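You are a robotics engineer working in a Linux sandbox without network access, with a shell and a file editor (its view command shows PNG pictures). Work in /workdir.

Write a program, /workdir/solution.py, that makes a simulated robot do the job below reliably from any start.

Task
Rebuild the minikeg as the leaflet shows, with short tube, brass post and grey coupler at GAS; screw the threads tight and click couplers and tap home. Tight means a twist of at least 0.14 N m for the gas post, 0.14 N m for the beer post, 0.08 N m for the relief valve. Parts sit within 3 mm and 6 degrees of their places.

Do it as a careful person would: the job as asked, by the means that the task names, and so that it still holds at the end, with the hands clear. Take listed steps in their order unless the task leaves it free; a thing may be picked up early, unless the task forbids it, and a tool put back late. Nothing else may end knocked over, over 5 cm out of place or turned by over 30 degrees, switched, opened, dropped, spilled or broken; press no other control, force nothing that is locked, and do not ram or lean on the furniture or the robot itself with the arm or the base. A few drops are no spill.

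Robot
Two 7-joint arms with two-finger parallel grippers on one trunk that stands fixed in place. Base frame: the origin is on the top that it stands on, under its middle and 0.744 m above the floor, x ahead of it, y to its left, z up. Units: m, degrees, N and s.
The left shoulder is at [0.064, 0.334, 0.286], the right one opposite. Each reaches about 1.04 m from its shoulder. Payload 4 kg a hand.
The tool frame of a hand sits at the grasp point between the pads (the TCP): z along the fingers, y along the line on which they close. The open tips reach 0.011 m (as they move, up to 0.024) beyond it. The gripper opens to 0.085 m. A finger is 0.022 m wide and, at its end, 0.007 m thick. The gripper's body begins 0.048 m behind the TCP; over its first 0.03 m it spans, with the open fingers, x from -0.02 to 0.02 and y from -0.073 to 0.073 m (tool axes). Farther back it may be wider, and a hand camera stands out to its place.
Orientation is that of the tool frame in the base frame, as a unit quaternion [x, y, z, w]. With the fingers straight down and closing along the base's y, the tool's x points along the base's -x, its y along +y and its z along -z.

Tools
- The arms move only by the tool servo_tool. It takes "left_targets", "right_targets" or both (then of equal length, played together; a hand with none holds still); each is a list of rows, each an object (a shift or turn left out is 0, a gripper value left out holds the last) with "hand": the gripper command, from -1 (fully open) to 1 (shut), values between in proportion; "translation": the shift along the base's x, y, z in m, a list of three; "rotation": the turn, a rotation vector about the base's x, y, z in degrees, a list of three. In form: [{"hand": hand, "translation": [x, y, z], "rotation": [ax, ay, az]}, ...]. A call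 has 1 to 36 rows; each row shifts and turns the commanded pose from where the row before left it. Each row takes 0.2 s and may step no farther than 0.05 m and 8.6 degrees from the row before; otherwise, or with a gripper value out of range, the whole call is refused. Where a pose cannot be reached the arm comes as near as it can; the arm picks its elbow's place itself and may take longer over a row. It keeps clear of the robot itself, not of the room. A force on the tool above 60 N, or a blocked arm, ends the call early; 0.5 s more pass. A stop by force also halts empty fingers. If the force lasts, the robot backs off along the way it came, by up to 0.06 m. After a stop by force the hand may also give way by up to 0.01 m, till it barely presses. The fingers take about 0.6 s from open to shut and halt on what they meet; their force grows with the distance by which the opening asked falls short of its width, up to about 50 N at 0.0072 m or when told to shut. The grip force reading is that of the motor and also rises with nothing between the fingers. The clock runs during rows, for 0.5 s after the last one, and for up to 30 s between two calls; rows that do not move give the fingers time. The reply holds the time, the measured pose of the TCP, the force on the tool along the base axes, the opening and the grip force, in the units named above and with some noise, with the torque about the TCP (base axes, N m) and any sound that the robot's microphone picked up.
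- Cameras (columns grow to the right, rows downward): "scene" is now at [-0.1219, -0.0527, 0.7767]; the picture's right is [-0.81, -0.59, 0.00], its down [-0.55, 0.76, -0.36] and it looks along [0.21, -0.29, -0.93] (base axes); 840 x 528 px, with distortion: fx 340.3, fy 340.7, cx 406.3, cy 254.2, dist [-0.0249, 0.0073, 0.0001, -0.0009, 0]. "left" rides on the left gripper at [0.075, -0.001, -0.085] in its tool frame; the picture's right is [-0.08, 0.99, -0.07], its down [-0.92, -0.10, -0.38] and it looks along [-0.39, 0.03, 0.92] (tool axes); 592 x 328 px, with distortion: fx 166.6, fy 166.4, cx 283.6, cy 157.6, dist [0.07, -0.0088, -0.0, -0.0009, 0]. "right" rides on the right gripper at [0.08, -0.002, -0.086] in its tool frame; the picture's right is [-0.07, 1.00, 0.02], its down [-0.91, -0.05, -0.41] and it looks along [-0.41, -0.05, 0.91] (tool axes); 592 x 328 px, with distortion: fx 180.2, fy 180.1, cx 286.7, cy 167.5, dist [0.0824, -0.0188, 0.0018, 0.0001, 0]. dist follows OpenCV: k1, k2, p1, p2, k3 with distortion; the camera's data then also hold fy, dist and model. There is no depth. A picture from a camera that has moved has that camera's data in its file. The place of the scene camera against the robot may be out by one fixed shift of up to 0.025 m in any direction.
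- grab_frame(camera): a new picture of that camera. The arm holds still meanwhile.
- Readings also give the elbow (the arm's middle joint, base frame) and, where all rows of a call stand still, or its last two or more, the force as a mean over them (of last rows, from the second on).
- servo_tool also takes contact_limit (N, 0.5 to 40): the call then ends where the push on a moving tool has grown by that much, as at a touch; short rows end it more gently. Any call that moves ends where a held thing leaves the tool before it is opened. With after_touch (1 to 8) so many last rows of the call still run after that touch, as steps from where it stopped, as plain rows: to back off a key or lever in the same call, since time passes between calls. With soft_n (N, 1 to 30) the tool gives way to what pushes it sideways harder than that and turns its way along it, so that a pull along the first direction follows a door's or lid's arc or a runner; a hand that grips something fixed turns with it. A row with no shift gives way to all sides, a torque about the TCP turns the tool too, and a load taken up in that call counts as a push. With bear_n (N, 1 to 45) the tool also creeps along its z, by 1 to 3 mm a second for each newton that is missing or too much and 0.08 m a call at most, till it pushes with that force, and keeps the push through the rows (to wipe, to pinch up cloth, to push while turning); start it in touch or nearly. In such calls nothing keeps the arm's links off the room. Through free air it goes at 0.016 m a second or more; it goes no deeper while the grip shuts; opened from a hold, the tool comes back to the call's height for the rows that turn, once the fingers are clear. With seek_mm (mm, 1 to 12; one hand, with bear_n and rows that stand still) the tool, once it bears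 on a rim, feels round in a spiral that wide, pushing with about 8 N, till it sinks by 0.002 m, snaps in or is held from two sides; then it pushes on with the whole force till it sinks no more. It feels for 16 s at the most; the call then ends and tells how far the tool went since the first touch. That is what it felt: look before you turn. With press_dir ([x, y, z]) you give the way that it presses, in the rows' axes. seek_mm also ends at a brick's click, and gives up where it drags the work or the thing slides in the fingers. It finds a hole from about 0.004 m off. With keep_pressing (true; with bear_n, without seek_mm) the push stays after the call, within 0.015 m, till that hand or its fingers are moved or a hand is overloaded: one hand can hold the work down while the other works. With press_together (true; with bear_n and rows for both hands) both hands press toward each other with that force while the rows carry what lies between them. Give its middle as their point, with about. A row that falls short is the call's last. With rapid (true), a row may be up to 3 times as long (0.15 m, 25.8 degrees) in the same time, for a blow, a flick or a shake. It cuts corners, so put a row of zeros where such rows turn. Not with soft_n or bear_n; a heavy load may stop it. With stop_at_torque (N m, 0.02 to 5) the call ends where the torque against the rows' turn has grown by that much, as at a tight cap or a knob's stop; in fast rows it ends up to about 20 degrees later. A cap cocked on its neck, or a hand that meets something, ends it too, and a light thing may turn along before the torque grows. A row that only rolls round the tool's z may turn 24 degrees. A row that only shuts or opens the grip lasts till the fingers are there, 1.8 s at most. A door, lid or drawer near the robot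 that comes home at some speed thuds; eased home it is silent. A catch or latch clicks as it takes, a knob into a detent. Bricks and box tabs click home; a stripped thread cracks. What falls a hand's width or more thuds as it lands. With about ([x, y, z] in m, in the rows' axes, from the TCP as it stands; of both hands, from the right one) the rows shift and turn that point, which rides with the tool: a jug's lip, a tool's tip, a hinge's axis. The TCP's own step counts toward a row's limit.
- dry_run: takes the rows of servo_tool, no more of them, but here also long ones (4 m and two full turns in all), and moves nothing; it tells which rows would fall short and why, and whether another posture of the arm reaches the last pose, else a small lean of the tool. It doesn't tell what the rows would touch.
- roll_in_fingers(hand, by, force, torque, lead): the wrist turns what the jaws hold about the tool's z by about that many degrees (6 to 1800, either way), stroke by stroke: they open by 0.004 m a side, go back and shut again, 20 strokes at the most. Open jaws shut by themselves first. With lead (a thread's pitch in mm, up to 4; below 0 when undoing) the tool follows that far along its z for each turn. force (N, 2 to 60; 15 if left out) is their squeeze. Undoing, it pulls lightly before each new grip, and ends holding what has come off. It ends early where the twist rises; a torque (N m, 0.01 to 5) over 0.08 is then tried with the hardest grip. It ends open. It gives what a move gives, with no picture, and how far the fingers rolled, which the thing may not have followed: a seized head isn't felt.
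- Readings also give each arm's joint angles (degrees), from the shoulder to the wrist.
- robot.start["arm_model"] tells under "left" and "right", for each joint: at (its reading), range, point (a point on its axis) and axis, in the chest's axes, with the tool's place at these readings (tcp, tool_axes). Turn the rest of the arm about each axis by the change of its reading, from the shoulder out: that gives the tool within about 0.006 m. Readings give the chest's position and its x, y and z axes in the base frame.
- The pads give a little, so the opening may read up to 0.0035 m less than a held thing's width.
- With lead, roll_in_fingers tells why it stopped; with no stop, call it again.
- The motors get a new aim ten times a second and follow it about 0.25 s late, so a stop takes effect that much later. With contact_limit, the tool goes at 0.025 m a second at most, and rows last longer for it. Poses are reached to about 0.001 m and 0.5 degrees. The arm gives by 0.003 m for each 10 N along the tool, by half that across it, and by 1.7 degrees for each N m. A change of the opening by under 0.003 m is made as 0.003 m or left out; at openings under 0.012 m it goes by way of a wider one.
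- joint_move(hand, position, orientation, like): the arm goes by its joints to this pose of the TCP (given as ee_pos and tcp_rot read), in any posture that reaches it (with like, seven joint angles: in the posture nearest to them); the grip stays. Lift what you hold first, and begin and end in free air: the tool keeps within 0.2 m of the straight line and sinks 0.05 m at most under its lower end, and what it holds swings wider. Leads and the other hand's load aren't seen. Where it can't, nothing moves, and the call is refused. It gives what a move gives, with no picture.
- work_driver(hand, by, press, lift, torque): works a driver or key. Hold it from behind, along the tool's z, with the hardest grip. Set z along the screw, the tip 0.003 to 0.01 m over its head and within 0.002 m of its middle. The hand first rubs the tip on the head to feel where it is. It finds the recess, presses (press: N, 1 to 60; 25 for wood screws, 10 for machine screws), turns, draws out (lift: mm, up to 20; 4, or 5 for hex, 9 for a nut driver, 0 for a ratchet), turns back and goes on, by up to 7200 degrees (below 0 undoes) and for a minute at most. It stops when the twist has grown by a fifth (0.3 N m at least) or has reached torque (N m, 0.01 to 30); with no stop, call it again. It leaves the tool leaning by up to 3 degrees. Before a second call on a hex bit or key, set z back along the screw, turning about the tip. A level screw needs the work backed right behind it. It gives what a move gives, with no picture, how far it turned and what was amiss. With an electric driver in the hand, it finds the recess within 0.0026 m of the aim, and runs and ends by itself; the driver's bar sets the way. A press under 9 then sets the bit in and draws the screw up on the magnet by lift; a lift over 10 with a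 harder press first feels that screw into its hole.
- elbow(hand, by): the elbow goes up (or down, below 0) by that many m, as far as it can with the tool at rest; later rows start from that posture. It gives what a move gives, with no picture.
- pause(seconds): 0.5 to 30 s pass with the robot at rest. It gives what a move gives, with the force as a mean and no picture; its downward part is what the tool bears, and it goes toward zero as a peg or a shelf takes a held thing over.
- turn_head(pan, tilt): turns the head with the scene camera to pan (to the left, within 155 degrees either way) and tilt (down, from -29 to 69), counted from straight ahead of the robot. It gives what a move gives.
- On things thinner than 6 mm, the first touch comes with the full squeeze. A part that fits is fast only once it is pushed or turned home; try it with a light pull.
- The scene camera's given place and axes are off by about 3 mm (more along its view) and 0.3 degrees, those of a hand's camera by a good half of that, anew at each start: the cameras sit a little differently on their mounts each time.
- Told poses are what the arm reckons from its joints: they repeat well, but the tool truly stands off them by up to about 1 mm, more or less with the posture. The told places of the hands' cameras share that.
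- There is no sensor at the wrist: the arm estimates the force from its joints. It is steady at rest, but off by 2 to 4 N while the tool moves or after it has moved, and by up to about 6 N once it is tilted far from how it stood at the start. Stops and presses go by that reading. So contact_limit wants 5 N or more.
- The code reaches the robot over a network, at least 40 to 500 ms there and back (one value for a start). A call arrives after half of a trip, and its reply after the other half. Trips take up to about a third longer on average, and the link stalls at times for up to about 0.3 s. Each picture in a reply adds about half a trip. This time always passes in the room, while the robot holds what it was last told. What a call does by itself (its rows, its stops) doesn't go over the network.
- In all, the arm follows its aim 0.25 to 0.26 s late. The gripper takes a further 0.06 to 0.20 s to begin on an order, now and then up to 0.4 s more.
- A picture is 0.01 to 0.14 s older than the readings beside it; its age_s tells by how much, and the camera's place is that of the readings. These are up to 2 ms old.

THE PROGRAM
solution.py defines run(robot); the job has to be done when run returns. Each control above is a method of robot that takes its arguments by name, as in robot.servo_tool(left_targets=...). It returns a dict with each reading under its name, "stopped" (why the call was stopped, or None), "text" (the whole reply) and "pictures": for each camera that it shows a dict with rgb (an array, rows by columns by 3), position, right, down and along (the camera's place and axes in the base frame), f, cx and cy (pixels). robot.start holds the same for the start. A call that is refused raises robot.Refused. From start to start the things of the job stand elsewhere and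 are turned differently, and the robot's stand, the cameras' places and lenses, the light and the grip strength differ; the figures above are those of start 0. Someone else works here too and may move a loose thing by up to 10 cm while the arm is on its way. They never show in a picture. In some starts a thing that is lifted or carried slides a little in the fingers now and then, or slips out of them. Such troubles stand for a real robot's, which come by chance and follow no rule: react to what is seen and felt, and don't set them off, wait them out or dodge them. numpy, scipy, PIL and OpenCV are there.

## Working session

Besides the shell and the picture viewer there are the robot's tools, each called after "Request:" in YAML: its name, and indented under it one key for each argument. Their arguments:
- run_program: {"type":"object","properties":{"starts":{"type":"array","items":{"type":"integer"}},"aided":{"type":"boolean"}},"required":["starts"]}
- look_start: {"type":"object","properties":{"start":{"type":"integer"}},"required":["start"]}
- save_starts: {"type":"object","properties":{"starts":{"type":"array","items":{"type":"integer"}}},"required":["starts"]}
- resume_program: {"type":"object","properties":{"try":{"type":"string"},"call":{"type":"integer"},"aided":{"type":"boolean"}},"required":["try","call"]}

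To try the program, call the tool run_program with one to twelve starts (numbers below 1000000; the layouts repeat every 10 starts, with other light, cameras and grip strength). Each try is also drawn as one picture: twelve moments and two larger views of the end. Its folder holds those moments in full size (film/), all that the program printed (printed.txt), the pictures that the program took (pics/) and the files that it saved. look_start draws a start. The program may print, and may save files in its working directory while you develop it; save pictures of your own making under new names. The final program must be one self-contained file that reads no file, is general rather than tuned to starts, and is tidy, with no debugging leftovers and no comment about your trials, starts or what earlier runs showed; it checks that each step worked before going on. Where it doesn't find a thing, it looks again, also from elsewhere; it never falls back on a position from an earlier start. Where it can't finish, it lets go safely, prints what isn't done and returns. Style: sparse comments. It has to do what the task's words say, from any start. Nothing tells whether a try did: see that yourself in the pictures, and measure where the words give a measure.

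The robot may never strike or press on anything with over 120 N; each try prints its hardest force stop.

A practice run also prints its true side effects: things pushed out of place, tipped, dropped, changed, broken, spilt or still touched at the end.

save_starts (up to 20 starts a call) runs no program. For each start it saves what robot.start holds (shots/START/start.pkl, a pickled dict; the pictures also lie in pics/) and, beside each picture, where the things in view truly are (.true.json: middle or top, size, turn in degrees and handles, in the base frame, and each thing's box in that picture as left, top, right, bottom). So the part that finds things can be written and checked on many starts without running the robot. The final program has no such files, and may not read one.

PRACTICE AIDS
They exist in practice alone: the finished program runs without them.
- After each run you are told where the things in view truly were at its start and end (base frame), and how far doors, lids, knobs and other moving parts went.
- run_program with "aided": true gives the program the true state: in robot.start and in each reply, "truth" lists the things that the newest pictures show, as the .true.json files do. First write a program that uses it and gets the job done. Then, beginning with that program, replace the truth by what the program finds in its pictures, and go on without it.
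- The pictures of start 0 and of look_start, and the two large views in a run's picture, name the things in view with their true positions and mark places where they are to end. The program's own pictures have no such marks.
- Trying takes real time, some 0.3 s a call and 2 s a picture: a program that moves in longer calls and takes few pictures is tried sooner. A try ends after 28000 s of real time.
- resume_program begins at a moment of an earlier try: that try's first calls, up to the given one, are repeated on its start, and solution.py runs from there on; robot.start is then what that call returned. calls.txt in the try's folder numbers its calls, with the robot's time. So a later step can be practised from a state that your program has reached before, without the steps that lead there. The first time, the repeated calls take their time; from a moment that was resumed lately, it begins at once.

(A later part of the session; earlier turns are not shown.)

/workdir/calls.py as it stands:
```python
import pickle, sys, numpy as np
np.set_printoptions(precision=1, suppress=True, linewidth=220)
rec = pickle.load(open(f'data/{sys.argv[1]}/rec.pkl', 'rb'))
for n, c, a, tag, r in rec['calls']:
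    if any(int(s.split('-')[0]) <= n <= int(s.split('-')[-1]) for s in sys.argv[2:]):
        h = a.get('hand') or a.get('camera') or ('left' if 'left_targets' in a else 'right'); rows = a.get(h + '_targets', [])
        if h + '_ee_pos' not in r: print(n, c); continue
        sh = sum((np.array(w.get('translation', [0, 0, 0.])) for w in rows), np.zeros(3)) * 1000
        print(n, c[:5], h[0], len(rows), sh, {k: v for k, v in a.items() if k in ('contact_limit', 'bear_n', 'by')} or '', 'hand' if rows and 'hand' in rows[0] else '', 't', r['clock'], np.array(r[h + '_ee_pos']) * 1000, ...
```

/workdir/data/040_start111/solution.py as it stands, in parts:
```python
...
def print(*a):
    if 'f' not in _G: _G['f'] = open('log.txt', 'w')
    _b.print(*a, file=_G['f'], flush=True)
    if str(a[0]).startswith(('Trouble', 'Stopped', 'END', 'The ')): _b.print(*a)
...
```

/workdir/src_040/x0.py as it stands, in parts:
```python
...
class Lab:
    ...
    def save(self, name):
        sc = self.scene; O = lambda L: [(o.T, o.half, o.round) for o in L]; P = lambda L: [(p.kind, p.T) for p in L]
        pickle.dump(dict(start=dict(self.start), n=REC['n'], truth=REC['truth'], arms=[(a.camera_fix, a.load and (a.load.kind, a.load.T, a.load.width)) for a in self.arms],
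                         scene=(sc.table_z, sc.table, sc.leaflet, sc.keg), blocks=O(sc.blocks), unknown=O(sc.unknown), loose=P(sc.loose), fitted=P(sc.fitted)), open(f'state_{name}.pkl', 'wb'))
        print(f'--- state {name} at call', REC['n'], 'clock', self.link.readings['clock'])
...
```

```bash
cd /workdir && cat src/70_handling.py
```

```text
# ---------------------------------------------------------------- taking hold of parts

# Where a part is gripped: height along its axis, width there, and how far the fingertips may reach past that point (mm).
STANDING_GRIP = {'relief valve': (18, 20, 6), 'short tube': (43.3, 16, 4), 'long tube': (126.3, 16, 4), 'poppet': (31, 5.8, 8),
                 'gas post': (15, 26, 9), 'beer post': (15, 26, 9), 'gas coupler': (24, 28.8, 10), 'beer coupler': (24, 28.8, 10),
                 'tap': (28, 19.8, 8)}
LYING_GRIP = {'relief valve': (18, 20, 7), 'short tube': (27, 8.6, 5), 'long tube': (105, 8.6, 5), 'poppet': (19, 12, 6),
              'gas post': (16, 30, 7), 'beer post': (16, 30, 7), 'gas coupler': (14, 33, 6), 'beer coupler': (25, 28.8, 8),
              'tap': (56, 13, 5)}
SPARE_GRIPS = {'relief valve': [(18, 20, 2)], 'short tube': [(height, 8.6, 3) for height in (4, 14)],
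               'long tube': [(height, 8.6, 5) for height in (12, 40, 64, 85)], 'poppet': [(11, 12, 3), (36, 5.8, 3)],
               'gas post': [(8, 30, 2), (43, 15.2, 3)], 'beer post': [(8, 30, 2), (43, 15.2, 3)],
               'gas coupler': [(8, 33, 2)], 'beer coupler': [(8, 33, 2), (32, 28.8, 2)], 'tap': [(4, 10, 5), (68, 14, 2)]}
HIGH_POST_GRIP = (20, 26, 4)
SLIM, SPOUTED = ('short tube', 'long tube', 'poppet', 'tap'), ('gas coupler', 'tap')
PAD_HALF, SLACK, HOVER = 11 * MM, 14 * MM, 0.07


@dataclass
class Grip:
    """A way to hold a part: the part's pose in the tool's frame, its width between the pads, and the opening to come in with."""
    kind: str
    T: np.ndarray
    width: float
    opening: float
    cost: float

    @property
    def slant(self):
        """Degrees between the hand and the part's axis; zero from straight above its top."""
        return degrees_between(self.T[:3, 2], -UP)

    def free_length(self):
        """How far the part's foot stands out below the fingertips."""
        return apply(inverse(self.T), [[x, 0, tip_reach(self.width)] for x in (-PAD_HALF, PAD_HALF)])[:, 2].min()

    def can_stand(self):
        """Whether the hand can stand the part on the table."""
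        balls = hand_balls(self.opening)
        return self.kind not in ('long tube', 'tap') and (apply(inverse(self.T), balls[:, :3])[:, 2] - balls[:, 3]).min() > 2 * MM


def make_grips(part, options, slack, aside=0.0):
    """Grips from a band on the part, the direction of the hand's x, its lean and its cant, leaving out those too near the table.
    The band lies that far aside, toward the pads' lower corners."""
    found, floor = [], part.foot + part.buried
    for height, width, wanted, direction, lean, cant, cost in options:
        tool = from_above(apply(part.T, [0, 0, height * MM]), direction) @ spin('x', cant) @ spin('y', lean)
        tool = tool @ pose([aside * np.sign(lean), 0, 0])
        dip = np.abs(tool[2, :2]) @ [PAD_HALF, (width * MM + slack) / 2 + 7 * MM] + 1.5 * MM * (width > 15)
        past = min(wanted * MM, (tool[2, 3] - floor - dip) / -tool[2, 2])
        if past > 1.4 * MM:
            held = inverse(tool @ pose([0, 0, past - tip_reach(width * MM)])) @ part.T
            found.append(Grip(part.kind, held, width * MM, width * MM + slack, cost + 2 * (1 - past / (wanted * MM))))
    return found


def grips(part, slack):
    """The ways to grip a resting part across its axis."""
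    kind, axis = part.kind, part.T[:3, 2]
    if part.lying:
        return make_grips(part, [(*LYING_GRIP[kind], heading(axis) + turn, lean, 0, 0) for turn in (0, 180) for lean in range(-40, 41, 10)], slack)
    (height, width, past), leans = STANDING_GRIP[kind], (0, 15, -15, 30, -30, 45, 60)
    if axis[2] < 0:
        height, width, past, leans = min(height, LENGTH[kind] / MM - 15), 8.6 if 'tube' in kind else width, 2, (60, 70)
    turns = (0, 180) if kind in SPOUTED else range(30, 390, 60 if kind in POSTS else 30)
    options = [(height, width, past + 5 * ('tube' in kind and not lean), heading(part.T[:3, 0]) + turn, lean, 0, abs(lean) / 40)
               for turn in turns for lean in leans]
    if kind in POSTS and axis[2] > 0:
        options += [(*HIGH_POST_GRIP, heading(part.T[:3, 0]) + turn, 0, 0, 4) for turn in turns]
    return make_grips(part, options, slack)


def awkward_grips(part):
    """Grips for a part that lies hemmed in: anywhere along it, with the hand canted or leaning far."""
    bands = [LYING_GRIP[part.kind], *SPARE_GRIPS[part.kind]] if part.lying else []
    options = [(*band, heading(part.T[:3, 2]) + turn, lean, cant, (band != bands[0]) + abs(cant) / 20 + abs(lean) / 60)
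               for band in bands for turn in (0, 180) for lean in range(-60, 61, 15) for cant in range(-30, 31, 10)]
    return make_grips(part, options, SLACK / 2, 6 * MM)


def pokes():
    """Tool poses, upright or leaning, with the shut fingertips just over the origin."""
    turns = [spin('z', side) @ spin('y', lean) @ from_above(0, roll)
             for lean in (0, 15, 30, 50, 65) for side in range(0, 360, 30 if lean else 360) for roll in range(0, 360, 45)]
    return np.array([raised(T @ pose(-tip_reach(0) * UP), 2 * MM + np.abs(T[2, :2]) @ [PAD_HALF, 7 * MM]) for T in turns])


def laid_down(grip):
    """The part's orientation once the hand has tipped it on to its side."""
    axis = grip.T[:3, 2]
    lean = (np.degrees(np.arctan2(axis[2], axis[0])) + 90) % 180 - 90
    return from_above([0, 0, 0], 0) @ spin('y', lean) @ grip.T


@dataclass
class Move:
    """A way to pick a part up, and the poses in which it may be set down; none if it goes to the keg."""
    way: Approach
    grip: Grip
    places: list = None


class Tactics:
    """Chooses the arm, the grip and, where needed, a place on the table to change the grip."""

    def __init__(self, planner):
        self.planner, self.arms, self.scene = planner, planner.arms, planner.scene
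        self.misses = []

    def times_missed(self, goal):
        return sum(np.linalg.norm((goal - T)[:3, 3]) + 0.05 * np.linalg.norm((goal - T)[:3, :3]) < 0.012 for T in self.misses)

    def pickups(self, part, options, *skip):
        """Moves for the grips within reach, best first; a grip that has failed twice is left out."""
        tried = [(grip, self.times_missed(part.T @ inverse(grip.T))) for grip in options]
        moves, options = [], [replace(grip, cost=grip.cost + 3 * times) for grip, times in tried if times < 2]
        for opening in {grip.opening for grip in options}:
            alike = [grip for grip in options if grip.opening == opening]
            for arm in self.arms:
                ways = self.planner.approaches(arm, [part.T @ inverse(g.T) for g in alike], opening, HOVER, skip=[part, *skip])
                moves += [Move(way, alike[way.index]) for way in ways]
        return sorted(moves, key=lambda move: move.way.cost + move.grip.cost)

    def holds(self, arm, grip, places, skip):
        return self.planner.approaches(arm, [T @ inverse(grip.T) for T in places], grip.opening, HOVER, grip, skip)

    def setdowns(self, arm, start, grip, places, skip=()):
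        """Ways to set a part down from a posture; short carries well within the table's edges come first."""
        ways = []
        for way in self.holds(arm, grip, places, skip):
            path = arm.forward(np.linspace(start, way.hover, 6))[0][:, :3, 3]
            length = np.linalg.norm(np.diff(path, axis=0), axis=1).sum() + np.ptp(path[:, 2]) + 0.1 * np.abs(way.hover - start).max()
            ways.append(replace(way, cost=way.cost + 8 * length - 20 * self.scene.inside_table(path).clip(None, 0.2).mean()))
        return sorted(ways, key=lambda way: way.cost)

    def stroke(self, arm, posture, opening, seat):
        """Degrees, in whole flats of a hexagon, by which the hand is free to roll clockwise from a posture."""
        postures = posture + np.outer(np.radians(np.arange(0, 131, 10)), np.eye(7)[6]) * np.sign(arm.axes[6] @ arm.tool_axes[:, 2])
        gaps = np.minimum(*self.planner.clearance(arm, postures, opening, None, self.scene.below(seat)))
        free = (gaps > 0) & (np.abs(postures[:, 6]) < arm.high[6] - 0.1)
        return max(np.cumprod(free).sum() - 2, 0) // 6 * 60

    def fittings(self, arm, grip, seat, part=None):
        """Ways to bring a held part to its seat."""
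        if grip.slant > (95 if grip.kind in SLIM else 1) or abs(grip.T[1, 2]) > 0.3:
            return []
        lowest = max(seat.home, seat.rim + 1.5 - grip.free_length() / MM) if grip.kind in SLIM else seat.home
        if lowest > min(seat.rests + 35, seat.rim - 4):
            return []
        turns = [0] if grip.kind in SPOUTED and grip.slant < 1 else range(0, 360, 15)
        goals = [seat.at(self.scene, lowest, turn) @ inverse(grip.T) for turn in turns]
        ways, skip = [], self.scene.below(seat) + [part]
        for headroom in (30, 12):
            ways = ways or self.planner.approaches(arm, goals, grip.opening, (seat.clear + headroom - lowest) * MM, grip, skip)
        if grip.kind in TWISTS:
            strokes = [self.stroke(arm, way.posture, grip.opening, seat) for way in ways]
            ways = [replace(way, cost=way.cost + 240 / stroke) for way, stroke in zip(ways, strokes) if stroke]
        return sorted(ways, key=lambda way: way.cost)

    def spots(self, part):
        """Clear places on the table: some near a part, and the roomiest of the others."""
        points = apply(self.scene.table, disc(0.7, 0.025))
        points = points[(self.scene.inside_table(points) > 0.08) & (points[:, 0] > 0.1)]
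        points[:, 2] = self.scene.table_z
        things = self.scene.obstacles([part]) + MAST + [column(arm.base, 0.2, 0.3) for arm in self.arms]
        room = np.min([o.distance(points + 0.02 * UP) for o in things] + [self.scene.inside_table(points) - 0.03], axis=0)
        roomy = room > max(LENGTH[part.kind] / 2 + 0.02, 0.045)
        points, room = points[roomy], room[roomy]
        reach = np.array([flat_distance(points, arm.base) for arm in self.arms])
        worth, chosen = np.minimum(room, 0.1) - 0.15 * np.abs(reach - 0.45).mean(0), []
        for count, apart, nearness in ((6, 0.05, 0.6), (14, 0.09, 0.03)):
            for point in points[np.argsort(nearness * flat_distance(points, part.middle) - worth)]:
                if len(chosen) < count and all(flat_distance(point, other) > apart for other in chosen):
                    chosen.append(point)
        return chosen

    def choose(self, part, seat):
        """The best next move for a part; narrow and awkward grips come last, or after misses."""
        tiers = [grips(part, SLACK), grips(part, SLACK / 2), awkward_grips(part)]
        first = sum(flat_distance(T[:3, 3], part.middle) < LENGTH[part.kind] for T in self.misses) // 2
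        for options in tiers[first:] + tiers[:first]:
            moves = self.pickups(part, options)
            for scheme in (self.to_seat, self.to_stand, self.to_lie) if moves else ():
                winding = []
                for move, onward in scheme(part, moves, seat)[:6]:
                    if (bends := self.bends(move, onward)) < 3:
                        return move
                    winding += [move] * (bends < np.inf)
                if winding:
                    return winding[0]
        return None

    def bends(self, move, onward):
        """How many bends the paths to a part and onward have; infinity if there is no path."""
        arm, hover, grip, route = move.way.arm, move.way.hover, move.grip, self.planner.route
        there = len(route(arm, arm.joints, hover, grip.opening, None)) or np.inf
        return there + min(len(route(arm, hover, way.hover, grip.width, grip)) or np.inf for way in onward[:3]) - 4

    def relief(self, things, centres, radii, shifts):
        """How much more room some balls would have among the things after each step of a push."""
        scene, track, lengths = self.scene, centres + shifts[:, None], np.linalg.norm(shifts, axis=1)
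        room = np.min([o.distance(track) for o in things] + [scene.inside_table(track) - 0.03], 0) - radii
        passable = np.cumprod(room.min(1) > min(room[0].min(), 4 * MM) - 2 * MM - 0.12 * lengths)
        tall = [scene.keg[:3, 3]] + [arm.base for arm in self.arms]
        ease = room.clip(None, 0.05).mean(1) + 0.5 * sum(flat_distance(track.mean(1), spot).clip(None, 0.2) for spot in tall)
        return (ease - ease[0] - 0.1 * lengths) * passable

    def pushes(self, part):
        """Tool poses behind a part, each with its worth and the shift that pushes the part into the open."""
        balls, poses, found = part_balls(part.kind), pokes(), []
        centres, radii = apply(part.T, balls[:, :3]), balls[:, 3]
        things = self.scene.obstacles([part]) + MAST + [arm.plate for arm in self.arms]
        floor = max(part.foot, self.scene.table_z)
        lengths = np.linspace(0, 0.165 if floor < self.scene.table_z + 0.1 else 0.06, 12)
        for angle in np.arange(0, 360, 8) + self.planner.random.uniform(0, 8):
            frame = pose([*part.middle[:2], floor]) @ spin('z', angle)
            shifts, moved = np.outer(lengths, frame[:3, 0]), np.outer(np.maximum(lengths - 0.012, 0), frame[:3, 0])
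            along, across, _ = apply(inverse(frame), centres).T
            for offset in (0, -7 * MM, 7 * MM, 0.85 * across.min(), 0.85 * across.max()):
                met = np.abs(across - offset) < radii + 0.013
                gain = self.relief(things, centres[met], radii[met], moved)
                if gain.max() < 5 * MM:
                    continue
                starts = pose(apply(frame, [(along - radii)[met].min() - 0.017, offset, 0])) @ poses
                starts = starts[self.planner.hand_fits(starts, 0)]
                fits = self.planner.hand_fits(np.array([pose(shift) @ starts for shift in shifts]), 0, [part])
                found += [(gains.max() * (0.5 - start[2, 2]) / (abs(offset) + 0.03), start, shifts[gains.argmax()])
                          for start, gains in zip(starts, gain * np.cumprod(fits, 0).T) if gains.max() > 5 * MM]
        return sorted(found, key=lambda push: -push[0])

    def shoves(self, part):
        """Ways to set shut fingers behind a part, each with a different shift from there."""
        pushes, taken = [] if part.buried else self.pushes(part), []
        for first in range(0, len(pushes), 150):
            _, starts, shifts = zip(*pushes[first:first + 150])
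            ways = [way for arm in self.arms for way in self.planner.approaches(arm, starts, 0, HOVER)]
            for way in sorted(ways, key=lambda w: w.cost + w.index / 50):
                arm, shift = way.arm, shifts[way.index]
                if any(flat_distance(shift, other) < 0.025 for other in taken):
                    continue
                steps = [pose(share * shift) @ way.goal for share in np.linspace(0, 1, 7)]
                postures, valid = arm.solve(np.array(steps + [raised(steps[-1], HOVER)]), [way.posture] * 7 + [way.hover])
                clear = valid.all() and np.min(self.planner.clearance(arm, postures, 0, None, [part])) > 0
                if clear and len(self.planner.route(arm, arm.joints, way.hover, 0, None)):
                    taken.append(shift)
                    yield way, shift

    def shove(self, part):
        """A push for a part that lies hemmed in; if possible one after which it can be gripped."""
        others = []
        for way, shift in islice(self.shoves(part), 15):
            pushed = self.scene.pushed(part, shift - 0.01 * unit(shift))
            if self.pickups(pushed, grips(pushed, SLACK), part):
                return way, shift
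            others.append((way, shift))
        if not others:
            raise Trouble('no way to pick it up')
        return others[0]

    def to_seat(self, part, moves, seat):
        """Moves that take the part straight to its seat, each with its ways there."""
        def cost(move):
            camera_below = move.grip.T[0, 2] < -0.6
            return move.way.cost + move.grip.cost + (9 + move.grip.slant / 20) * (move.grip.slant > 1) + 4 * camera_below
        found = []
        for move in sorted(moves, key=cost):
            if sum(other.way.arm is move.way.arm for other, _ in found) < 3 and (ways := self.fittings(move.way.arm, move.grip, seat, part)):
                found.append((move, ways))
        return sorted(found, key=lambda option: cost(option[0]) + option[1][0].cost)

    def reachable(self, part, places, takers):
        """Those of the places from which one of the arms can take the part with its grip."""
        good = {way.index for arm, grip in takers for way in self.holds(arm, grip, places, [part])}
        return [places[i] for i in sorted(good)]

    def shortest(self, part, moves, count):
        """The first so many moves that can set the part down, each with its ways to do so; the least carrying first."""
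        found = ((move, self.setdowns(move.way.arm, move.way.hover, move.grip, move.places, [part])) for move in moves)
        found = islice(((move, ways) for move, ways in found if ways), count)
        return sorted(found, key=lambda option: option[0].way.cost + option[0].grip.cost + option[1][0].cost)

    def to_stand(self, part, moves, seat):
        """Moves that stand the part where a hand can take it straight to its seat."""
        moves = [move for move in moves if move.grip.can_stand()]
        upright = [grip for grip in grips(Part(part.kind, np.eye(4)), SLACK) if grip.slant < 1]
        takers = [(arm, grip) for arm in self.arms for grip in upright[::len(upright) // 2] if moves and self.fittings(arm, grip, seat)]
        places = self.reachable(part, [pose(spot) @ spin('z', turn) for spot in self.spots(part) for turn in range(0, 360, 30)], takers)
        return self.shortest(part, (replace(move, places=places) for move in moves), 10)

    def to_lie(self, part, moves, seat):
        """Moves that lay the part where a hand can take it with a better grip."""
        spots = self.spots(part)

        def places_for(move):
            lying = Part(part.kind, part.T if part.lying else laid_down(move.grip))
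            lying = Part(part.kind, pose([*-lying.middle[:2], -lying.foot]) @ lying.T)
            places = [pose(spot) @ spin('z', turn) @ lying.T for spot in spots for turn in range(0, 360, 30)]
            places = [places[way.index] for way in self.holds(move.way.arm, move.grip, places, [part])]
            return self.reachable(part, places, [(arm, grip) for arm in self.arms for grip in grips(lying, SLACK)
                                                 if places and (grip.can_stand() or self.fittings(arm, grip, seat))])
        return self.shortest(part, (replace(move, places=places_for(move)) for move in moves[:12]), 3)
```

```bash
cd /workdir && cat src/80_assembly.py src/90_run.py; cat mk.sh
```

```text
# ---------------------------------------------------------------- putting the keg together

PITCH, FIRM_PUSH = 1.5, 50
SPOUT, SPOUT_WIDTH = np.array([31, 0, 30]) * MM, 7 * MM


class Assembly:
    """Takes the parts to their seats, in the leaflet's order, and makes them fast."""

    def __init__(self, survey, tactics):
        self.survey, self.tactics = survey, tactics
        self.eyes, self.arms, self.scene = survey.eyes, survey.arms, survey.scene
        self.origin = None

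    def complete(self):
        rounds, troubles = Counter(), Counter()
        while self.scene.empty_seats():
            seat = self.scene.empty_seats()[0]
            rounds[seat] += 1
            if rounds[seat] > 14 or max(troubles.values(), default=0) > 6:
                raise Impasse(f'the {seat.kind} could not be fitted')
            try:
                self.advance(seat)
            except Trouble as trouble:
                print(f'Trouble with the {seat.kind}: {trouble}')
                troubles[seat, str(trouble)] += 1
                self.recover()
                with suppress(Trouble):
                    self.survey.search()
                    self.survey.audit()

    def advance(self, seat):
        """Fits a part, or moves it to where it can be gripped better."""
        self.survey.search()
        if seat in self.scene.fitted:
            return
        parts = [part for part in self.scene.loose if part.kind == seat.kind]
        if not parts:
            raise Impasse(f'the {seat.kind} is not in sight')
        for part in parts:
            if move := self.tactics.choose(part, seat):
                arm = self.pick(part, move)
                if self.scene.is_over(part, seat) and not arm.comes_free():
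                    return self.fasten(arm, seat, arm.link.clicks - 1)
                arm.rise(HOVER)
                return self.set_down(arm, move.places) if move.places else self.fit(arm, seat)
        self.push_clear(parts[0])

    def push_clear(self, part):
        try:
            way, shift = self.tactics.shove(part)
            way.arm.set_opening(0)
            if self.eyes.go([way]).arm.feel(way.goal):
                way.arm.feel(pose(shift) @ way.goal)
            way.arm.rise(HOVER)
        finally:
            self.survey.doubt(part)
        self.survey.doubt(self.scene.pushed(part, shift))
        self.survey.look_at_keg(apply(self.scene.keg, KEG_TOP * UP), ())

    def recover(self):
        """Leaves both hands empty and clear of things."""
        for arm in self.arms:
            with suppress(Trouble):
                foot = apply(arm.tool, arm.load.T[:3, 3] if arm.load else np.zeros(3))
                in_keg = arm.load and flat_distance(foot, self.scene.keg[:3, 3]) < KEG_RADIUS
                if in_keg and not arm.comes_free():
                    self.put_off(arm)
                elif foot[2] < 0.3:
                    arm.rise(max(0.05, 0.18 - foot[2] if in_keg else 0))
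                if arm.load:
                    self.tactics.misses.append(self.origin @ inverse(arm.load.T))
                    self.set_down(arm, [self.origin])
            with suppress(Trouble):
                if arm.load:
                    self.check_grip(arm)
                    arm.feel(raised(arm.aim, self.scene.table_z - arm.aim[2, 3]))
                    self.put_off(arm)

    def pick(self, part, move):
        """Grips a part and gives the arm; the grip counts as missed until the fingers have closed on it."""
        arm, grip = move.way.arm, move.grip
        arm.set_opening(grip.opening)
        self.tactics.misses.append(move.way.goal)
        self.eyes.go([move.way])
        self.survey.confirm(arm, part)
        goal = part.T @ inverse(grip.T)
        arm.settle(raised(goal, HOVER))
        if arrived := arm.feel(goal) and arm.miss(goal) < 4 * MM:
            arm.set_opening(0)
        if not arrived or not -5 * MM < arm.opening - grip.width < 3 * MM:
            self.survey.doubt(part)
            arm.set_opening(grip.opening)
            raise Trouble('the fingers did not close on it' if arrived else 'the hand did not get down to it')
        self.tactics.misses.pop()
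        self.scene.loose.remove(part)
        arm.load, self.origin = grip, part.T
        return arm

    def check_grip(self, arm):
        if arm.opening < 2 * MM:
            self.survey.lose(arm.tool[:3, 3])
            arm.load = None
            raise Trouble('it is no longer in the hand')

    def set_down(self, arm, places):
        self.check_grip(arm)
        way = self.eyes.go(self.tactics.setdowns(arm, arm.joints, arm.load, places))
        arm.feel(raised(way.goal, 6 * MM))
        self.put_off(arm)

    def put_off(self, arm):
        """Lets go of the held part on what is just below it."""
        arm.lower(0.016)
        grip, arm.load = arm.load, None
        self.survey.doubt(Part(grip.kind, arm.tool @ grip.T))
        arm.set_opening(grip.opening)
        arm.rise(HOVER)

    def fit(self, arm, seat):
        clicks = arm.link.clicks
        if not any(self.insert(arm, seat, self.line_up(arm, seat)) for _ in range(2)):
            raise Trouble('it does not go in')
        self.fasten(arm, seat, clicks)

    def fasten(self, arm, seat, clicks):
        """Makes the part fast that the hand holds in its seat, lets go, and checks the keg."""
        scene, grip, arm.load = self.scene, arm.load, None
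        if seat.kind in PUSH_FITS and grip.slant > 1:
            scene.loose.append(Part(seat.kind, self.homed(seat, arm.tool @ grip.T), SINKS[seat.kind]))
        else:
            if seat.kind in TWISTS:
                self.screw(arm, seat, grip)
            elif seat.kind in PUSH_FITS:
                self.press(arm, seat, grip, clicks)
            scene.fill(seat, self.homed(seat, arm.tool @ grip.T))
        arm.set_opening(grip.opening)
        arm.rise(HOVER)
        view = self.eyes.from_hand(arm, scene.table_z + 0.151)
        self.survey.sight_keg(view)
        self.survey.audit([view])
        if seat in scene.fitted and seat.kind in SPOUTED:
            self.align(seat)

    def homed(self, seat, T):
        """The pose of a part that is home in its seat, and turned as in T."""
        return pose(seat.at(self.scene, seat.home)[:3, 3]) @ spin('z', heading(T[:3, 0]))

    def line_up(self, arm, seat):
        """Brings the held part over its seat; gives the lowest pose to which the hand can take it."""
        scene = self.scene
        for found_afresh in (False, True):
            way = self.eyes.go(self.tactics.fittings(arm, arm.load, seat))
            self.check_grip(arm)
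            target = inverse(scene.keg) @ way.goal @ arm.load.T
            slid = max(self.survey.sag(arm) - MM, 0)
            arm.load = replace(arm.load, T=arm.load.T @ pose(-slid * UP))
            if self.survey.sight_keg(self.eyes.from_hand(arm, scene.table_z + 0.151)) or found_afresh:
                return scene.keg @ target
            self.survey.follow_keg()

    def insert(self, arm, seat, target):
        """Lowers the held part into its seat, pecking round the deepest spot for the opening; tells whether it is in."""
        lowest = (target[2, 3] - self.scene.table_z) / MM
        floor, over, give = max(seat.rests, lowest), seat.rim + 4.5, 3 * MM if seat.kind in PUSH_FITS else LIGHT_GIVE
        # A post that takes its thread in a firm grip can jolt a loose poppet out of the other port.
        let_go = seat.kind in POSTS and len(self.scene.unsecured()) > 1
        depth = np.clip(seat.rim - floor, 3.6, 9)
        entry, sunk = 1.2 if let_go else depth, seat.rim - depth / 2

        def at(height, offset=0):
            return pose(offset + (height - lowest) * MM * UP) @ target @ inverse(arm.load.T)

        def foot():
            return ((arm.tool @ arm.load.T)[2, 3] - self.scene.table_z) / MM
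        height, untried, best, deepest = seat.clear + 10, list(disc(4 * MM, 1.1 * MM)), np.zeros(3), np.inf
        for _ in range(21):
            offset = untried.pop(flat_distance(untried, best).argmin())
            arm.settle(at(height, offset))
            unhindered = arm.feel(at(over, offset)) and not arm.lower((over - seat.rim + entry) * MM, give)
            if let_go and unhindered:
                arm.set_opening(arm.load.width + 4.5 * MM)
                return arm.slide(at(floor, offset))
            if foot() < sunk:
                if foot() > floor + 8:
                    arm.feel(at(floor + 3, offset))
                arm.lower((foot() - lowest) * MM)
                return True
            if foot() < seat.rim + 8:
                sunk = max(sunk, foot() - (2.5 if depth < 4 else 4.2))
            if foot() < deepest - 0.3:
                best, deepest = offset, foot()
            elif deepest < sunk:
                untried, deepest = untried + [best], np.inf
            if not arm.comes_free():
                return True
            height = max(foot(), over)
            arm.slide(at(height, offset))
        arm.settle(at(seat.clear + 10))
        return False

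    def screw(self, arm, seat, grip):
        start, travel = arm.aim, seat.rests - seat.home
        stroke = max(int(self.tactics.stroke(arm, arm.joints, grip.opening, seat)), 60)
        for rolled in range(stroke, 3600, stroke):
            if stopped := arm.roll(stroke, TWISTS[seat.kind], PITCH):
                break
            arm.slide(raised(start, -min(PITCH * rolled / 360, travel - 1) * MM))
        if 'nothing' in stopped:
            self.survey.lose(start[:3, 3])
            raise Trouble('it has fallen off its thread')
        if 'twist' not in stopped or PITCH * rolled / 360 < travel - 3:
            raise Impasse(f'the {seat.kind} does not screw down tight')

    def press(self, arm, seat, grip, clicks):
        """Pushes a part till there is one more click than these: by the grip first, then with shut fingers on its top."""
        above = raised(arm.aim, LENGTH[seat.kind] - grip.free_length() + 0.01)
        for _ in range(3):
            bottom = arm.tool[2, 3] - 0.02
            while arm.link.clicks <= clicks and arm.force < FIRM_PUSH and arm.give < 0.04 and arm.tool[2, 3] > bottom:
                arm.slide(raised(arm.aim, -1.5 * MM))
            arm.ease_off()
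            arm.set_opening(grip.opening)
            if arm.link.clicks > clicks:
                return
            arm.settle(above)
            arm.set_opening(0)
        raise Impasse(f'the {seat.kind} does not click home')

    def align(self, seat):
        """Pinches a fitted part's spout between the pads, and turns it the way that the leaflet shows."""
        scene, error, opening = self.scene, 0, 0.04
        holds = [from_above(SPOUT, side) @ spin('y', lean) @ pose((5 * MM - tip_reach(SPOUT_WIDTH)) * UP)
                 for side in (0, 180) for lean in (0, 15, -15, 30, -30)]
        for _ in range(5):
            turns = np.linspace(0, error, 1 + int(abs(error) / 10))[::-1][:7]
            scene.fill(seat, seat.at(scene, seat.home, turns[0]))
            way = self.eyes.go(self.eyes.handiest(seat.at(scene, seat.home, turns[0]) @ holds, opening, 0.06))
            arm = way.arm
            arm.set_opening(opening)
            self.survey.sight_keg(self.eyes.from_hand(arm, scene.table_z + 0.151))
            path = [seat.at(scene, seat.home, turn) @ holds[way.index] for turn in turns]
            arm.settle(raised(path[0], 0.05))
            if arm.feel(path[0]):
                arm.set_opening(0)
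            pinched = abs(arm.opening - SPOUT_WIDTH) < 4 * MM
            turned = pinched and all(arm.slide(T, stop_at_torque=0.5) and arm.miss(T) < 5 * MM for T in path[1:])
            arm.set_opening(opening)
            arm.rise(0.06)
            if turned and turns[-1] == 0:
                return scene.fill(seat, seat.at(scene, seat.home))
            error = self.survey.spout_error(seat)
        print(f'The {seat.kind} may not point the right way')


def run(robot):
    link = Link(robot)
    arms, scene = [Arm(link, 'left'), Arm(link, 'right')], Scene()
    planner = Planner(arms, scene)
    survey = Survey(Eyes(link, arms, planner))
    assembly = Assembly(survey, Tactics(planner))
    try:
        survey.room()
        assembly.complete()
    except (Trouble, Impasse) as trouble:
        print(f'Stopped: {trouble}. Not fitted:', ', '.join(f'{seat.kind} ({seat.port})' for seat in scene.empty_seats()))
        with suppress(Impasse):
            assembly.recover()
    for arm in arms:
        with suppress(Trouble, Impasse):
            survey.eyes.park(arm)
#!/bin/bash
cd /workdir; cat src/[1-9][0-9]_*.py "$@" > solution.py; python3 -m py_compile solution.py && wc -l solution.py
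```

```bash
cd /workdir && ls data/040_start123 | head; cat data/040_start123/printed.txt | head -20; grep -n -i "poppet" data/040_start123/log.txt | cut -c1-220 | head -80
```

```text
calls.txt
film
film.png
log.txt
pics
printed.txt
rec.pkl
solution.py
The poppet is missing from the BEER port
END t=2476 calls 1021 pics 148 cpu 175 rss 497
4:busy_sites t=256 n=107 pic=27 [219.2 -76.4  -0.6] 0.51 ['relief valve', 'short tube', 'long tube', 'poppet', 'poppet', 'gas post', 'beer post', 'gas coupler', 'beer coupler', 'tap']
9:    examine -> poppet [ 250.9 -381.5   52.4] tilt 0 share 0.68 ev 78 
21:    examine -> poppet [162.7 224.1   5.5] tilt 90 share 0.56 ev 59 
87:advance t=1098 n=419 pic=74 poppet GAS
88:  pick t=1098 n=419 pic=74 poppet left slant 15 open 20 q [72. 60.  0. 51. -7. 54. 25.]
98:        shows_seated -> poppet GAS True
100:advance t=1131 n=441 pic=78 poppet BEER
101:  pick t=1131 n=441 pic=78 poppet right slant 90 open 26 q [ 79.  52.   0.  80.   0.  48. 104.]
110:        shows_seated -> poppet GAS False
112:        shows_seated -> poppet GAS True
113:        shows_seated -> poppet BEER True
135:        shows_seated -> poppet BEER False
137:        shows_seated -> poppet BEER False
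139:        shows_seated -> poppet BEER False
141:The poppet is missing from the BEER port
143:advance t=1462 n=564 pic=92 poppet BEER
147:    busy_sites t=1523 n=596 pic=100 [ 205.4 -133.6   -0.6] 0.16 ['poppet']
150:      examine -> poppet [ 260.6 -229.8    5.5] tilt 90 share 0.44 ev 82 
151:  pick t=1574 n=614 pic=104 poppet left slant 100 open 26 q [72. 63.  0. 56.  4. 71. 18.]
155:advance t=1610 n=631 pic=105 poppet BEER
157:      examine -> poppet [ 288.6 -230.7    5.7] tilt 90 share 0.54 ev 57 
158:  pick t=1634 n=641 pic=107 poppet right slant 80 open 26 q [  33.   33.    0.  137.   25.   18. -155.]
171:        shows_seated -> poppet BEER False
173:        shows_seated -> poppet BEER True
```

```bash
cd /workdir && ./mk.sh && python3 -m pyflakes solution.py 2>&1 | head; awk 'length > 140' solution.py | wc -l; grep -n "open(\|import os\|pickle\|save\|truth" solution.py | head
```

```text
2412 solution.py
python3.13: No module named pyflakes
7
```

```bash
cd /workdir && sed -n 100,180p data/040_start123/log.txt | cut -c1-220; awk 'length > 140 {print FILENAME": "NR": "length}' solution.py
```

```text
advance t=1131 n=441 pic=78 poppet BEER
  pick t=1131 n=441 pic=78 poppet right slant 90 open 26 q [ 79.  52.   0.  80.   0.  48. 104.]
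    confirm t=1153 n=449 pic=78 
      confirm -> moved [-1.1  0.8 -0. ] 
  fit t=1161 n=454 pic=79 
      sag -> 0.2
      sight_keg True [-0.   1.4 -0. ] [ 0.  0. -0.] 0.55 144
        lower False foot [ 58.2   0.4 149.9] F [-1.4 -6.2 -4.6] n 467
        lower False foot [ 58.2   0.4 150. ] F [-1.5 -6.  -4.6] n 468
      sight_keg False [0. 0. 0.] [0. 0. 0.] 0.64 37
        shows_seated -> poppet GAS False
      sight_keg True [-0.5 -1.3 -0. ] [0.  0.  0.3] 0.55 502
        shows_seated -> poppet GAS True
        shows_seated -> poppet BEER True
    fit -> 
advance t=1195 n=476 pic=83 gas post GAS
  pick t=1195 n=476 pic=83 gas post right slant 45 open 22 q [ 64.  57.   0.  92. -40.  67. 138.]
    confirm t=1208 n=480 pic=83 
      confirm -> moved [-1.   1.6 -0. ] 
  set_down t=1217 n=485 pic=84 
advance t=1239 n=497 pic=84 gas post GAS
    examine t=1239 n=497 pic=84 [314.5  99.3  -0.6] 0.000 promise 2.00
      examine -> gas post [315.   98.9  23.5] tilt 0 share 0.59 ev 135 
  pick t=1249 n=503 pic=86 gas post right slant 0 open 40 q [59. 45.  0. 95.  0. 39. 92.]
    confirm t=1256 n=505 pic=86 
      confirm -> moved [0.  0.3 0. ] 
  fit t=1265 n=510 pic=87 
      sag -> -0.6
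      sight_keg True [ 0.2  0.2 -0. ] [ 0.   0.  -0.1] 0.58 435
        lower False foot [-58.4   0.1 152.1] F [ 0.5  0.8 -0.1] n 519
      [520 servo_tool] heard: thud
    screw t=1280 n=521 pic=89 
      [522 roll_in_fingers] fingers rolled: 120.0 | sum 120.0 q7 1 open 39.2 at [232.  -19.9 177.7] F [ 1.5  0.5 -0.2]
      [544 roll_in_fingers] fingers rolled: 87.0 | stopped: the twist at the wrist rose to the torque asked for | sum 1407.0 q7 50 open 39.2 at [232.  -20.4 173.5] F [ 0.4 -0.9  0.3]
      sight_keg True [ 0.3  0.  -0. ] [ 0.  0. -0.] 0.65 386
        shows_seated -> poppet BEER False
      sight_keg True [ 0.3 -0.8  0. ] [ 0.   0.  -0.1] 0.54 398
        shows_seated -> poppet BEER False
      sight_keg True [-0.7 -0.2 -0. ] [0.  0.  0.2] 0.61 532
        shows_seated -> poppet BEER False
        touch -> -inf seen 189.1
The poppet is missing from the BEER port
    fit -> 
advance t=1462 n=564 pic=92 poppet BEER
      touch -> -inf seen 189.1
    examine t=1478 n=577 pic=92 [218.3 -77.  141.4] 0.000 promise 1.14
      examine -> None
    busy_sites t=1523 n=596 pic=100 [ 205.4 -133.6   -0.6] 0.16 ['poppet']
      busy_sites -> [0.97, 0.39, 0.31]
    examine t=1523 n=596 pic=100 [ 260.2 -232.2   -0.6] 0.000 promise 0.97
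      examine -> poppet [ 260.6 -229.8    5.5] tilt 90 share 0.44 ev 82 
  pick t=1574 n=614 pic=104 poppet left slant 100 open 26 q [72. 63.  0. 56.  4. 71. 18.]
    confirm t=1588 n=617 pic=104 
      confirm -> moved [0.2 1.  0. ] 
  set_down t=1597 n=622 pic=105 
advance t=1610 n=631 pic=105 poppet BEER
    examine t=1610 n=631 pic=105 [ 288.4 -228.8   -0.6] 0.000 promise 2.00
      examine -> poppet [ 288.6 -230.7    5.7] tilt 90 share 0.54 ev 57 
  pick t=1634 n=641 pic=107 poppet right slant 80 open 26 q [  33.   33.    0.  137.   25.   18. -155.]
    confirm t=1650 n=644 pic=107 
      confirm -> moved [-2.   0.8 -0. ] 
  fit t=1659 n=649 pic=108 
      sag -> 0.4
      sight_keg False [0. 0. 0.] [0. 0. 0.] 0.40 775
    follow_keg t=1669 n=654 pic=110 
      follow_keg -> [218.8 -76.3  -0.6] -102.8 
      sag -> 0.5
      sight_keg False [0. 0. 0.] [0. 0. 0.] 0.43 770
        lower False foot [ 58.    0.  150.6] F [-0.5 -6.7 -3. ] n 668
        lower False foot [ 58.   -0.3 149.5] F [-0.6 -6.5 -3.9] n 669
      sight_keg False [0. 0. 0.] [0. 0. 0.] 0.47 767
        shows_seated -> poppet BEER False
      sight_keg True [-0.6 -0.5 -0. ] [0.  0.  0.1] 0.63 560
        shows_seated -> poppet BEER True
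    fit -> 
advance t=1701 n=674 pic=115 beer post BEER
  pick t=1701 n=674 pic=115 beer post left slant 70 open 44 q [ 84.  48.   0.  95. -28.  45. 123.]
    confirm t=1726 n=683 pic=115 
      confirm -> moved [-0.1  0.2  0. ] 
  set_down t=1735 n=688 pic=116 
advance t=1753 n=699 pic=116 beer post BEER
solution.py: 347: 141
solution.py: 1170: 141
solution.py: 1191: 143
solution.py: 1248: 142
solution.py: 1629: 141
solution.py: 1899: 147
solution.py: 2105: 141
```

```bash
cd /workdir && python3 calls.py 040_start123 508-524 2>&1 | cut -c1-260; python3 calls.py 040_start123 460-472 2>&1 | cut -c1-260
```

```text
508 servo r 12 [  0.   0. -70.] {'contact_limit': 10}  t 1261.4 [314.6  99.6  29.6] F [-0.3 -0.5  0.8] Tq [17. -6. 16.] w 40.0  
509 servo r 1 [0. 0. 0.]  hand t 1262.9 [314.6  99.6  29.9] F [-0.3 -0.2  1. ] Tq [16. -6. 16.] w 25.9  
510 servo r 4 [ 0.  0. 70.]   t 1264.6 [315.   98.9  99.9] F [ 2.   1.1 -1.3] Tq [-1. 21. -5.] w 25.9  
511 joint r 0 [0. 0. 0.]   t 1266.7 [272.5  39.5 224.7] F [ 0.2  0.9 -1. ] Tq [ 2.  1. -1.] w 25.9  
512 joint r 0 [0. 0. 0.]   t 1268.6 [230.6 -20.4 249.8] F [ 0.4  1.2 -0.7] Tq [ 6. -1.  4.] w 25.9  
513 grab_frame
514 grab_frame
515 servo r 2 [  0.3   0.2 -20. ]   t 1271.5 [231.  -19.6 229.2] F [0.4 1.1 0. ] Tq [-7.  9. 16.] w 25.9  
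516 servo r 8 [  0.    0.  -42.1] {'contact_limit': 10}  t 1274.1 [231.6 -19.3 187. ] F [-0.3  0.1 -1.4] Tq [ 16. -15.  11.] w 25.9  
517 servo r 1 [ 0.  0. -2.]   t 1275.2 [231.7 -19.3 185.1] F [ 1.8  0.7 -1.1] Tq [ 4. 20. 14.] w 25.9  
518 servo r 1 [ 0.  0. -2.]   t 1276.2 [231.3 -19.1 182.8] F [ 0.7  0.7 -0.1] Tq [-6.  9. 14.] w 25.9  
519 servo r 1 [ 0.   0.  -1.7]   t 1277.3 [231.4 -19.2 181.5] F [ 0.5  0.8 -0.1] Tq [-6. -6. 12.] w 25.9  
520 servo r 1 [0. 0. 0.]  hand t 1278.8 [231.4 -19.1 181.3] F [0.9 0.7 0.7] Tq [ 2. -1. 16.] w 30.1 thud 
521 servo r 1 [ 0.   0.  -3.2]   t 1280.0 [231.4 -19.5 177.7] F [0.3 0.1 0.7] Tq [ 8.  9. 14.] w 30.1  
522 roll_ r 0 [0. 0. 0.] {'by': 120}  t 1288.1 [232.  -19.9 177.7] F [ 1.5  0.5 -0.2] Tq [15.  9. -5.] w 39.2  
523 servo r 15 [-0.7  0.4  0.2]   t 1292.0 [232.4 -20.4 177.9] F [ 0.2  1.8 -0.5] Tq [-15.  -2.  -7.] w 39.2  
524 roll_ r 0 [0. 0. 0.] {'by': 120}  t 1300.4 [231.4 -20.6 177.2] F [ 1.5 -1.2  1.1] Tq [25. 21. -1.] w 39.2  
460 servo r 2 [ -0.1   1.4 -20. ]   t 1172.2 [ 219.  -144.   184.7] F [ 0.1 -7.6 -3.8] Tq [ 20.  64. -84.] w 11.5  
461 servo r 1 [ 0.   0.  -5.5] {'contact_limit': 10}  t 1173.3 [ 219.1 -144.2  179.3] F [-0.2 -7.7 -4.4] Tq [ 24.  68. -82.] w 11.5  
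462 servo r 1 [ 0.  0. -2.]   t 1174.4 [ 219.2 -144.   177.3] F [-1.  -6.9 -3.8] Tq [ 16.  60. -76.] w 11.5  
463 servo r 1 [ 0.  0. -2.]   t 1175.5 [ 219.2 -144.2  175.4] F [-0.6 -6.8 -4.7] Tq [ 19.  64. -75.] w 11.5  
464 servo r 1 [ 0.  0. -2.]   t 1176.6 [ 219.  -144.3  173.3] F [-1.  -7.5 -3.9] Tq [ 14.  58. -85.] w 11.5  
465 servo r 1 [ 0.  0. -2.]   t 1177.7 [ 219.3 -144.1  171. ] F [-0.3 -7.3 -5. ] Tq [ 26.  59. -87.] w 11.5  
466 servo r 1 [ 0.  0. -2.]   t 1178.8 [ 219.2 -144.2  169.1] F [-1.7 -6.6 -5.4] Tq [ 40.  73. -95.] w 11.5  
467 servo r 1 [ 0.  0. -1.]   t 1179.9 [ 219.4 -144.3  168.3] F [-1.4 -6.2 -4.6] Tq [ 30.  58. -89.] w 11.5  
468 servo r 1 [ 0.   0.  -0.2]   t 1181.0 [ 219.4 -144.3  168.4] F [-1.5 -6.  -4.6] Tq [ 27.  58. -88.] w 11.5  
469 servo r 1 [0. 0. 0.]  hand t 1182.3 [ 219.3 -144.3  168.3] F [-1.4 -6.  -4.5] Tq [ 30.  59. -87.] w 25.9  
470 servo r 4 [ 0.  0. 70.]   t 1184.0 [ 218.9 -144.4  237.8] F [-1.9 -6.5 -5.6] Tq [  48.   83. -111.] w 25.9  
471 grab_frame
472 joint r 0 [0. 0. 0.]   t 1187.3 [ 240.1 -121.3  257.2] F [-0.9 -5.8 -4.4] Tq [  48.   56. -104.] w 25.9  
```

```bash
cd /workdir && grep -l "is missing from" data/0{27,28,29,30,31,38,39,40}_*/printed.txt; grep -c "thud" data/0{38,40}_*/log.txt
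```

```text
data/031_start103/printed.txt
data/039_start41/printed.txt
data/039_start43/printed.txt
data/039_start45/printed.txt
data/040_start123/printed.txt
data/038_start108/log.txt:0
data/038_start109/log.txt:0
data/038_start110/log.txt:0
data/038_start112/log.txt:0
data/038_start113/log.txt:0
data/038_start114/log.txt:0
data/040_start111/log.txt:0
data/040_start115/log.txt:0
data/040_start116/log.txt:0
data/040_start117/log.txt:0
data/040_start120/log.txt:0
data/040_start123/log.txt:1
```

```bash
cd /workdir && cp solution.py final_040.py; cat src/e5.py; cat src/e3.py; ls runs | tail -30; sed -n 1,3p data/040_start123/calls.txt; sed -n 515,524p data/040_start123/calls.txt | cut -c1-200; ls data/040_start123/pics | sed -n 160,200p
```

```text
def run(robot):
    try: collect(robot)
    finally: dump()
def collect(robot):
    link = Link(robot); arms = [Arm(link, 'left'), Arm(link, 'right')]; scene = Scene(); planner = Planner(arms, scene); eyes = Eyes(link, arms, planner); survey = Survey(eyes)
    REC['start'] = {k: v for k, v in robot.start.items()}
    REC['tag'] = 'keg'; views = survey.room(); print('room', link.readings['clock'], len(views), np.round(scene.keg[:3, 3] * 1000, 1))
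    K = REC['truth']['party minikeg']
    for n in range(20, 30):
        import glob
        T = pickle.load(open(glob.glob(f'/workdir/runs/00[67]_start{n}')[0] + '/rec.pkl', 'rb'))['truth']
        if np.linalg.norm(np.subtract(T['party minikeg']['centre'], K['centre'])) < 0.003: break
    t = T['leaflet']; L = pose([*t['centre'][:2], scene.table_z]) @ spin('z', t['yaw'] - 90) @ pose([0.0965, 0, 0])
    print('leaflet error', np.round((scene.leaflet - L)[:3, 3] * 1000)); scene.leaflet = L
    REC['scene'] = (scene.table_z, scene.table, scene.leaflet, scene.keg); REC['fix'] = {a.name: a.camera_fix for a in arms}
    scene.unknown = [column([0, 0, 0], 2, 0.135)]
    REC['tag'] = 'survey'; views = eyes.sweep(scene.keg[:3, 3], 0.53, views, 12); print('survey', link.readings['clock'], len(views))
    keep = REC['scene']; REC['truth'] = dict(T); truth_scene(scene); scene.table_z, scene.table, scene.leaflet, scene.keg = keep
    for t in sorted(T.values(), key=lambda t: t['centre'][1]):
        if t['name'] in ('party minikeg', 'leaflet', 'high oak block'): continue
        REC['tag'] = t['name'] + str(t['centre']); views = []
        p = np.array(t['centre']); p[2] = max(p[2], t['foot_top_z'][1] - 0.025) + 0.03 * ('block' in t['name'])
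        for slant in (15, 35):
            try: views.append(eyes.look(p, 0.145, slant, None, views))
            except Trouble as e: print(t['name'], e)
def run(robot):
    b = Bot(robot)
    P = np.array([0.42, 0.05, 0.22])
    out = jm(b, 'left', P, down(180)); print(out['text'][:300])
    p, R = b.cam_pose('right', P + [0, 0, 0.07], 0.26, [0, 1, -0.05], [0, 0, 1])
    print(p, R)
    p, R = b.cam_pose('right', P + [0, 0, 0.07], 0.26, [0, 1, -0.4], [0, 0, -1])
    p, R = b.cam_pose('right', P + [0, 0, 0.08], 0.28, [0.2, 1, -0.15], [0, 0, -1])
    jm(b, 'right', p, R)
    b.shot('right', 'hand_side')
    jm(b, 'left', P, down(270))
    for g in (-1, -0.5, 0, 0.5, 0.8, 1):
        out = b.call('servo_tool', left_targets=[dict(hand=g)])
        print(g, out['left_gripper_width'], out['left_finger_force'], out['clock'])
        b.shot('right', f'hand_front{g}'); b.shot('left', f'own{g}')
    jm(b, 'left', P, down(0))
    b.shot('right', 'hand_side2')
    o = robot.dry_run(left_targets=[dict(translation=[0, 0, -0.1]), dict(translation=[-0.4, 0, 0]), dict(translation=[1.4, 0, 0])])
    print({k: v for k, v in o.items() if k not in ('truth',)})
    o = robot.dry_run(left_targets=[dict(translation=[0, 0, -0.1])])
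    print({k: v for k, v in o.items() if k not in ('truth',)})
    jm(b, 'right', [0.42, -0.5, 0.35], down(180))
    p, R = b.cam_pose('left', [0, 0, 0.15], 0.36, [-1, -0.1, -0.7], [0, 0, -1])
    jm(b, 'left', p, R); b.shot('left', 'pole')
    for pan, tilt in [(0, 60), (-60, 55), (60, 55), (-130, 60)]:
        out = b.call('turn_head', pan=pan, tilt=tilt); print(list(out.get('pictures', {})), out['clock'])
        b.shot('scene', f'scene{pan}')
030_start97
030_start98
030_start99
031_start102
031_start103
031_start104
031_start105
031_start106
031_start107
033_start103
034_start103
035_start103
036_start103
037_start103
038_start108
038_start109
038_start110
038_start112
038_start113
038_start114
039_start41
039_start43
039_start45
039_start47
040_start111
040_start115
040_start116
040_start117
040_start120
040_start123
1 2.6 s joint_move
2 5.2 s joint_move
3 7.8 s joint_move
515 1271.5 s servo_tool
516 1274.1 s servo_tool
517 1275.2 s servo_tool
518 1276.2 s servo_tool
519 1277.3 s servo_tool
520 1278.8 s servo_tool
521 1280.0 s servo_tool
522 1288.1 s roll_in_fingers
523 1292.0 s servo_tool
524 1300.4 s roll_in_fingers
425_right.png
440_right.json
440_right.png
449_left.json
449_left.png
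457_left.json
457_left.png
458_left.json
458_left.png
472_left.json
472_left.png
475_left.json
475_left.png
482_left.json
482_left.png
483_left.json
483_left.png
494_left.json
494_left.png
504_right.json
504_right.png
512_right.json
512_right.png
513_right.json
513_right.png
525_right.json
525_right.png
531_right.json
531_right.png
536_right.json
536_right.png
556_right.json
556_right.png
558_right.json
558_right.png
561_right.json
561_right.png
569_right.json
569_right.png
570_right.json
570_right.png
```

```bash
cd /workdir && python3 -c "
from PIL import Image
a=Image.open('data/040_start123/pics/475_left.png'); b=Image.open('data/040_start123/pics/513_right.png')
print(a.size,b.size)
im=Image.new('RGB',(1184,1312)); im.paste(a.resize((1184,656),Image.LANCZOS),(0,0)); im.paste(b.resize((1184,656),Image.LANCZOS),(0,656)); im.save('v/p123.png')
"; cat runs/036_start103/solution.py | tail -40; cat runs/036_start103/printed.txt | head -40
```

```text
(592, 328) (592, 328)
import numpy as np, pickle
def run(robot):
    S={'r':robot.start}; P=[]
    def show(tag):
        r=S['r']; x=robot.grab_frame(camera='right'); P.append((tag,x))
        print(tag, np.round(np.array(r['right_ee_pos'])*1000,1), round(r['right_gripper_width']*1000,1), *[(t['name'][:2], *[round(c*1000) for c in t['centre']], t['tilt']) for t in x['truth'] if t['name'] in ('poppet','gas post')])
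    def to(x,y,z):
        d=np.array([x,y,z])/1000-S['r']['right_ee_pos']; n=int(np.linalg.norm(d)/0.005)+1
        S['r']=robot.servo_tool(right_targets=[{'translation':(d/n).tolist()}]*n)
    def dz(z): S['r']=robot.servo_tool(right_targets=[{'translation':[0,0,z/2000]}]*2)
    def hand(w): S['r']=robot.servo_tool(right_targets=[{'hand':1-w/42.5}])
    show('hover'); to(232.6,-20.1,229); dz(-20); dz(-20); dz(-4.5)
    for k,(x,y,d) in enumerate([(0,0,5.3),(2.5,0,5.3),(-5,0,5.3),(2.5,3,5.3),(0,-3,9.3)]):
        S['r']=robot.servo_tool(right_targets=[{'translation':[x/1000,y/1000,0]}]); show(f'{k} at')
        hand(30.5)
        dz(-d); hand(0); show('  shut'); dz(5.3)
    pickle.dump(P,open('P.pkl','wb'))
hover [231.2 -20.6 249.1] 25.9 ('po', 205, -133, 169, 0) ('po', 231, -20, 169, 0) ('ga', 231, -20, 242, 0)
0 at [233.1 -20.3 185. ] 25.9 ('po', 205, -133, 169, 0) ('po', 232, -20, 169, 1) ('ga', 233, -20, 178, 0)
  shut [232.8 -19.9 180. ] 25.9 ('po', 205, -133, 169, 0) ('po', 232, -20, 169, 0) ('ga', 232, -20, 172, 0)
1 at [234.6 -20.4 185.2] 25.9 ('po', 205, -133, 169, 0) ('po', 232, -20, 169, 4) ('ga', 234, -20, 177, 0)
  shut [235.5 -20.1 179.9] 25.9 ('po', 205, -133, 169, 0) ('po', 232, -20, 169, 0) ('ga', 232, -20, 172, 0)
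2 at [231.6 -20.2 185.7] 25.9 ('po', 205, -133, 169, 0) ('po', 230, -20, 169, 3) ('ga', 228, -20, 178, 0)
  shut [230.1 -20.7 179.2] 0.0 ('po', 205, -133, 169, 0) ('po', 195, -28, 150, 81) ('ga', 192, -31, 152, 90)
3 at [232.5 -17.9 185.1] 0.0 ('po', 205, -133, 169, 0) ('po', 195, -28, 150, 81) ('ga', 192, -31, 152, 90)
  shut [232.4 -17.4 179.8] 0.0 ('po', 205, -133, 169, 0) ('po', 195, -28, 150, 81) ('ga', 192, -31, 152, 90)
4 at [232.4 -20.8 184.8] 0.0 ('po', 205, -133, 169, 0) ('po', 195, -28, 150, 81) ('ga', 192, -31, 152, 90)
  shut [232.8 -20.1 177.2] 16.1 ('po', 205, -133, 169, 0) ('po', 195, -28, 150, 81) ('ga', 192, -31, 152, 90)
```

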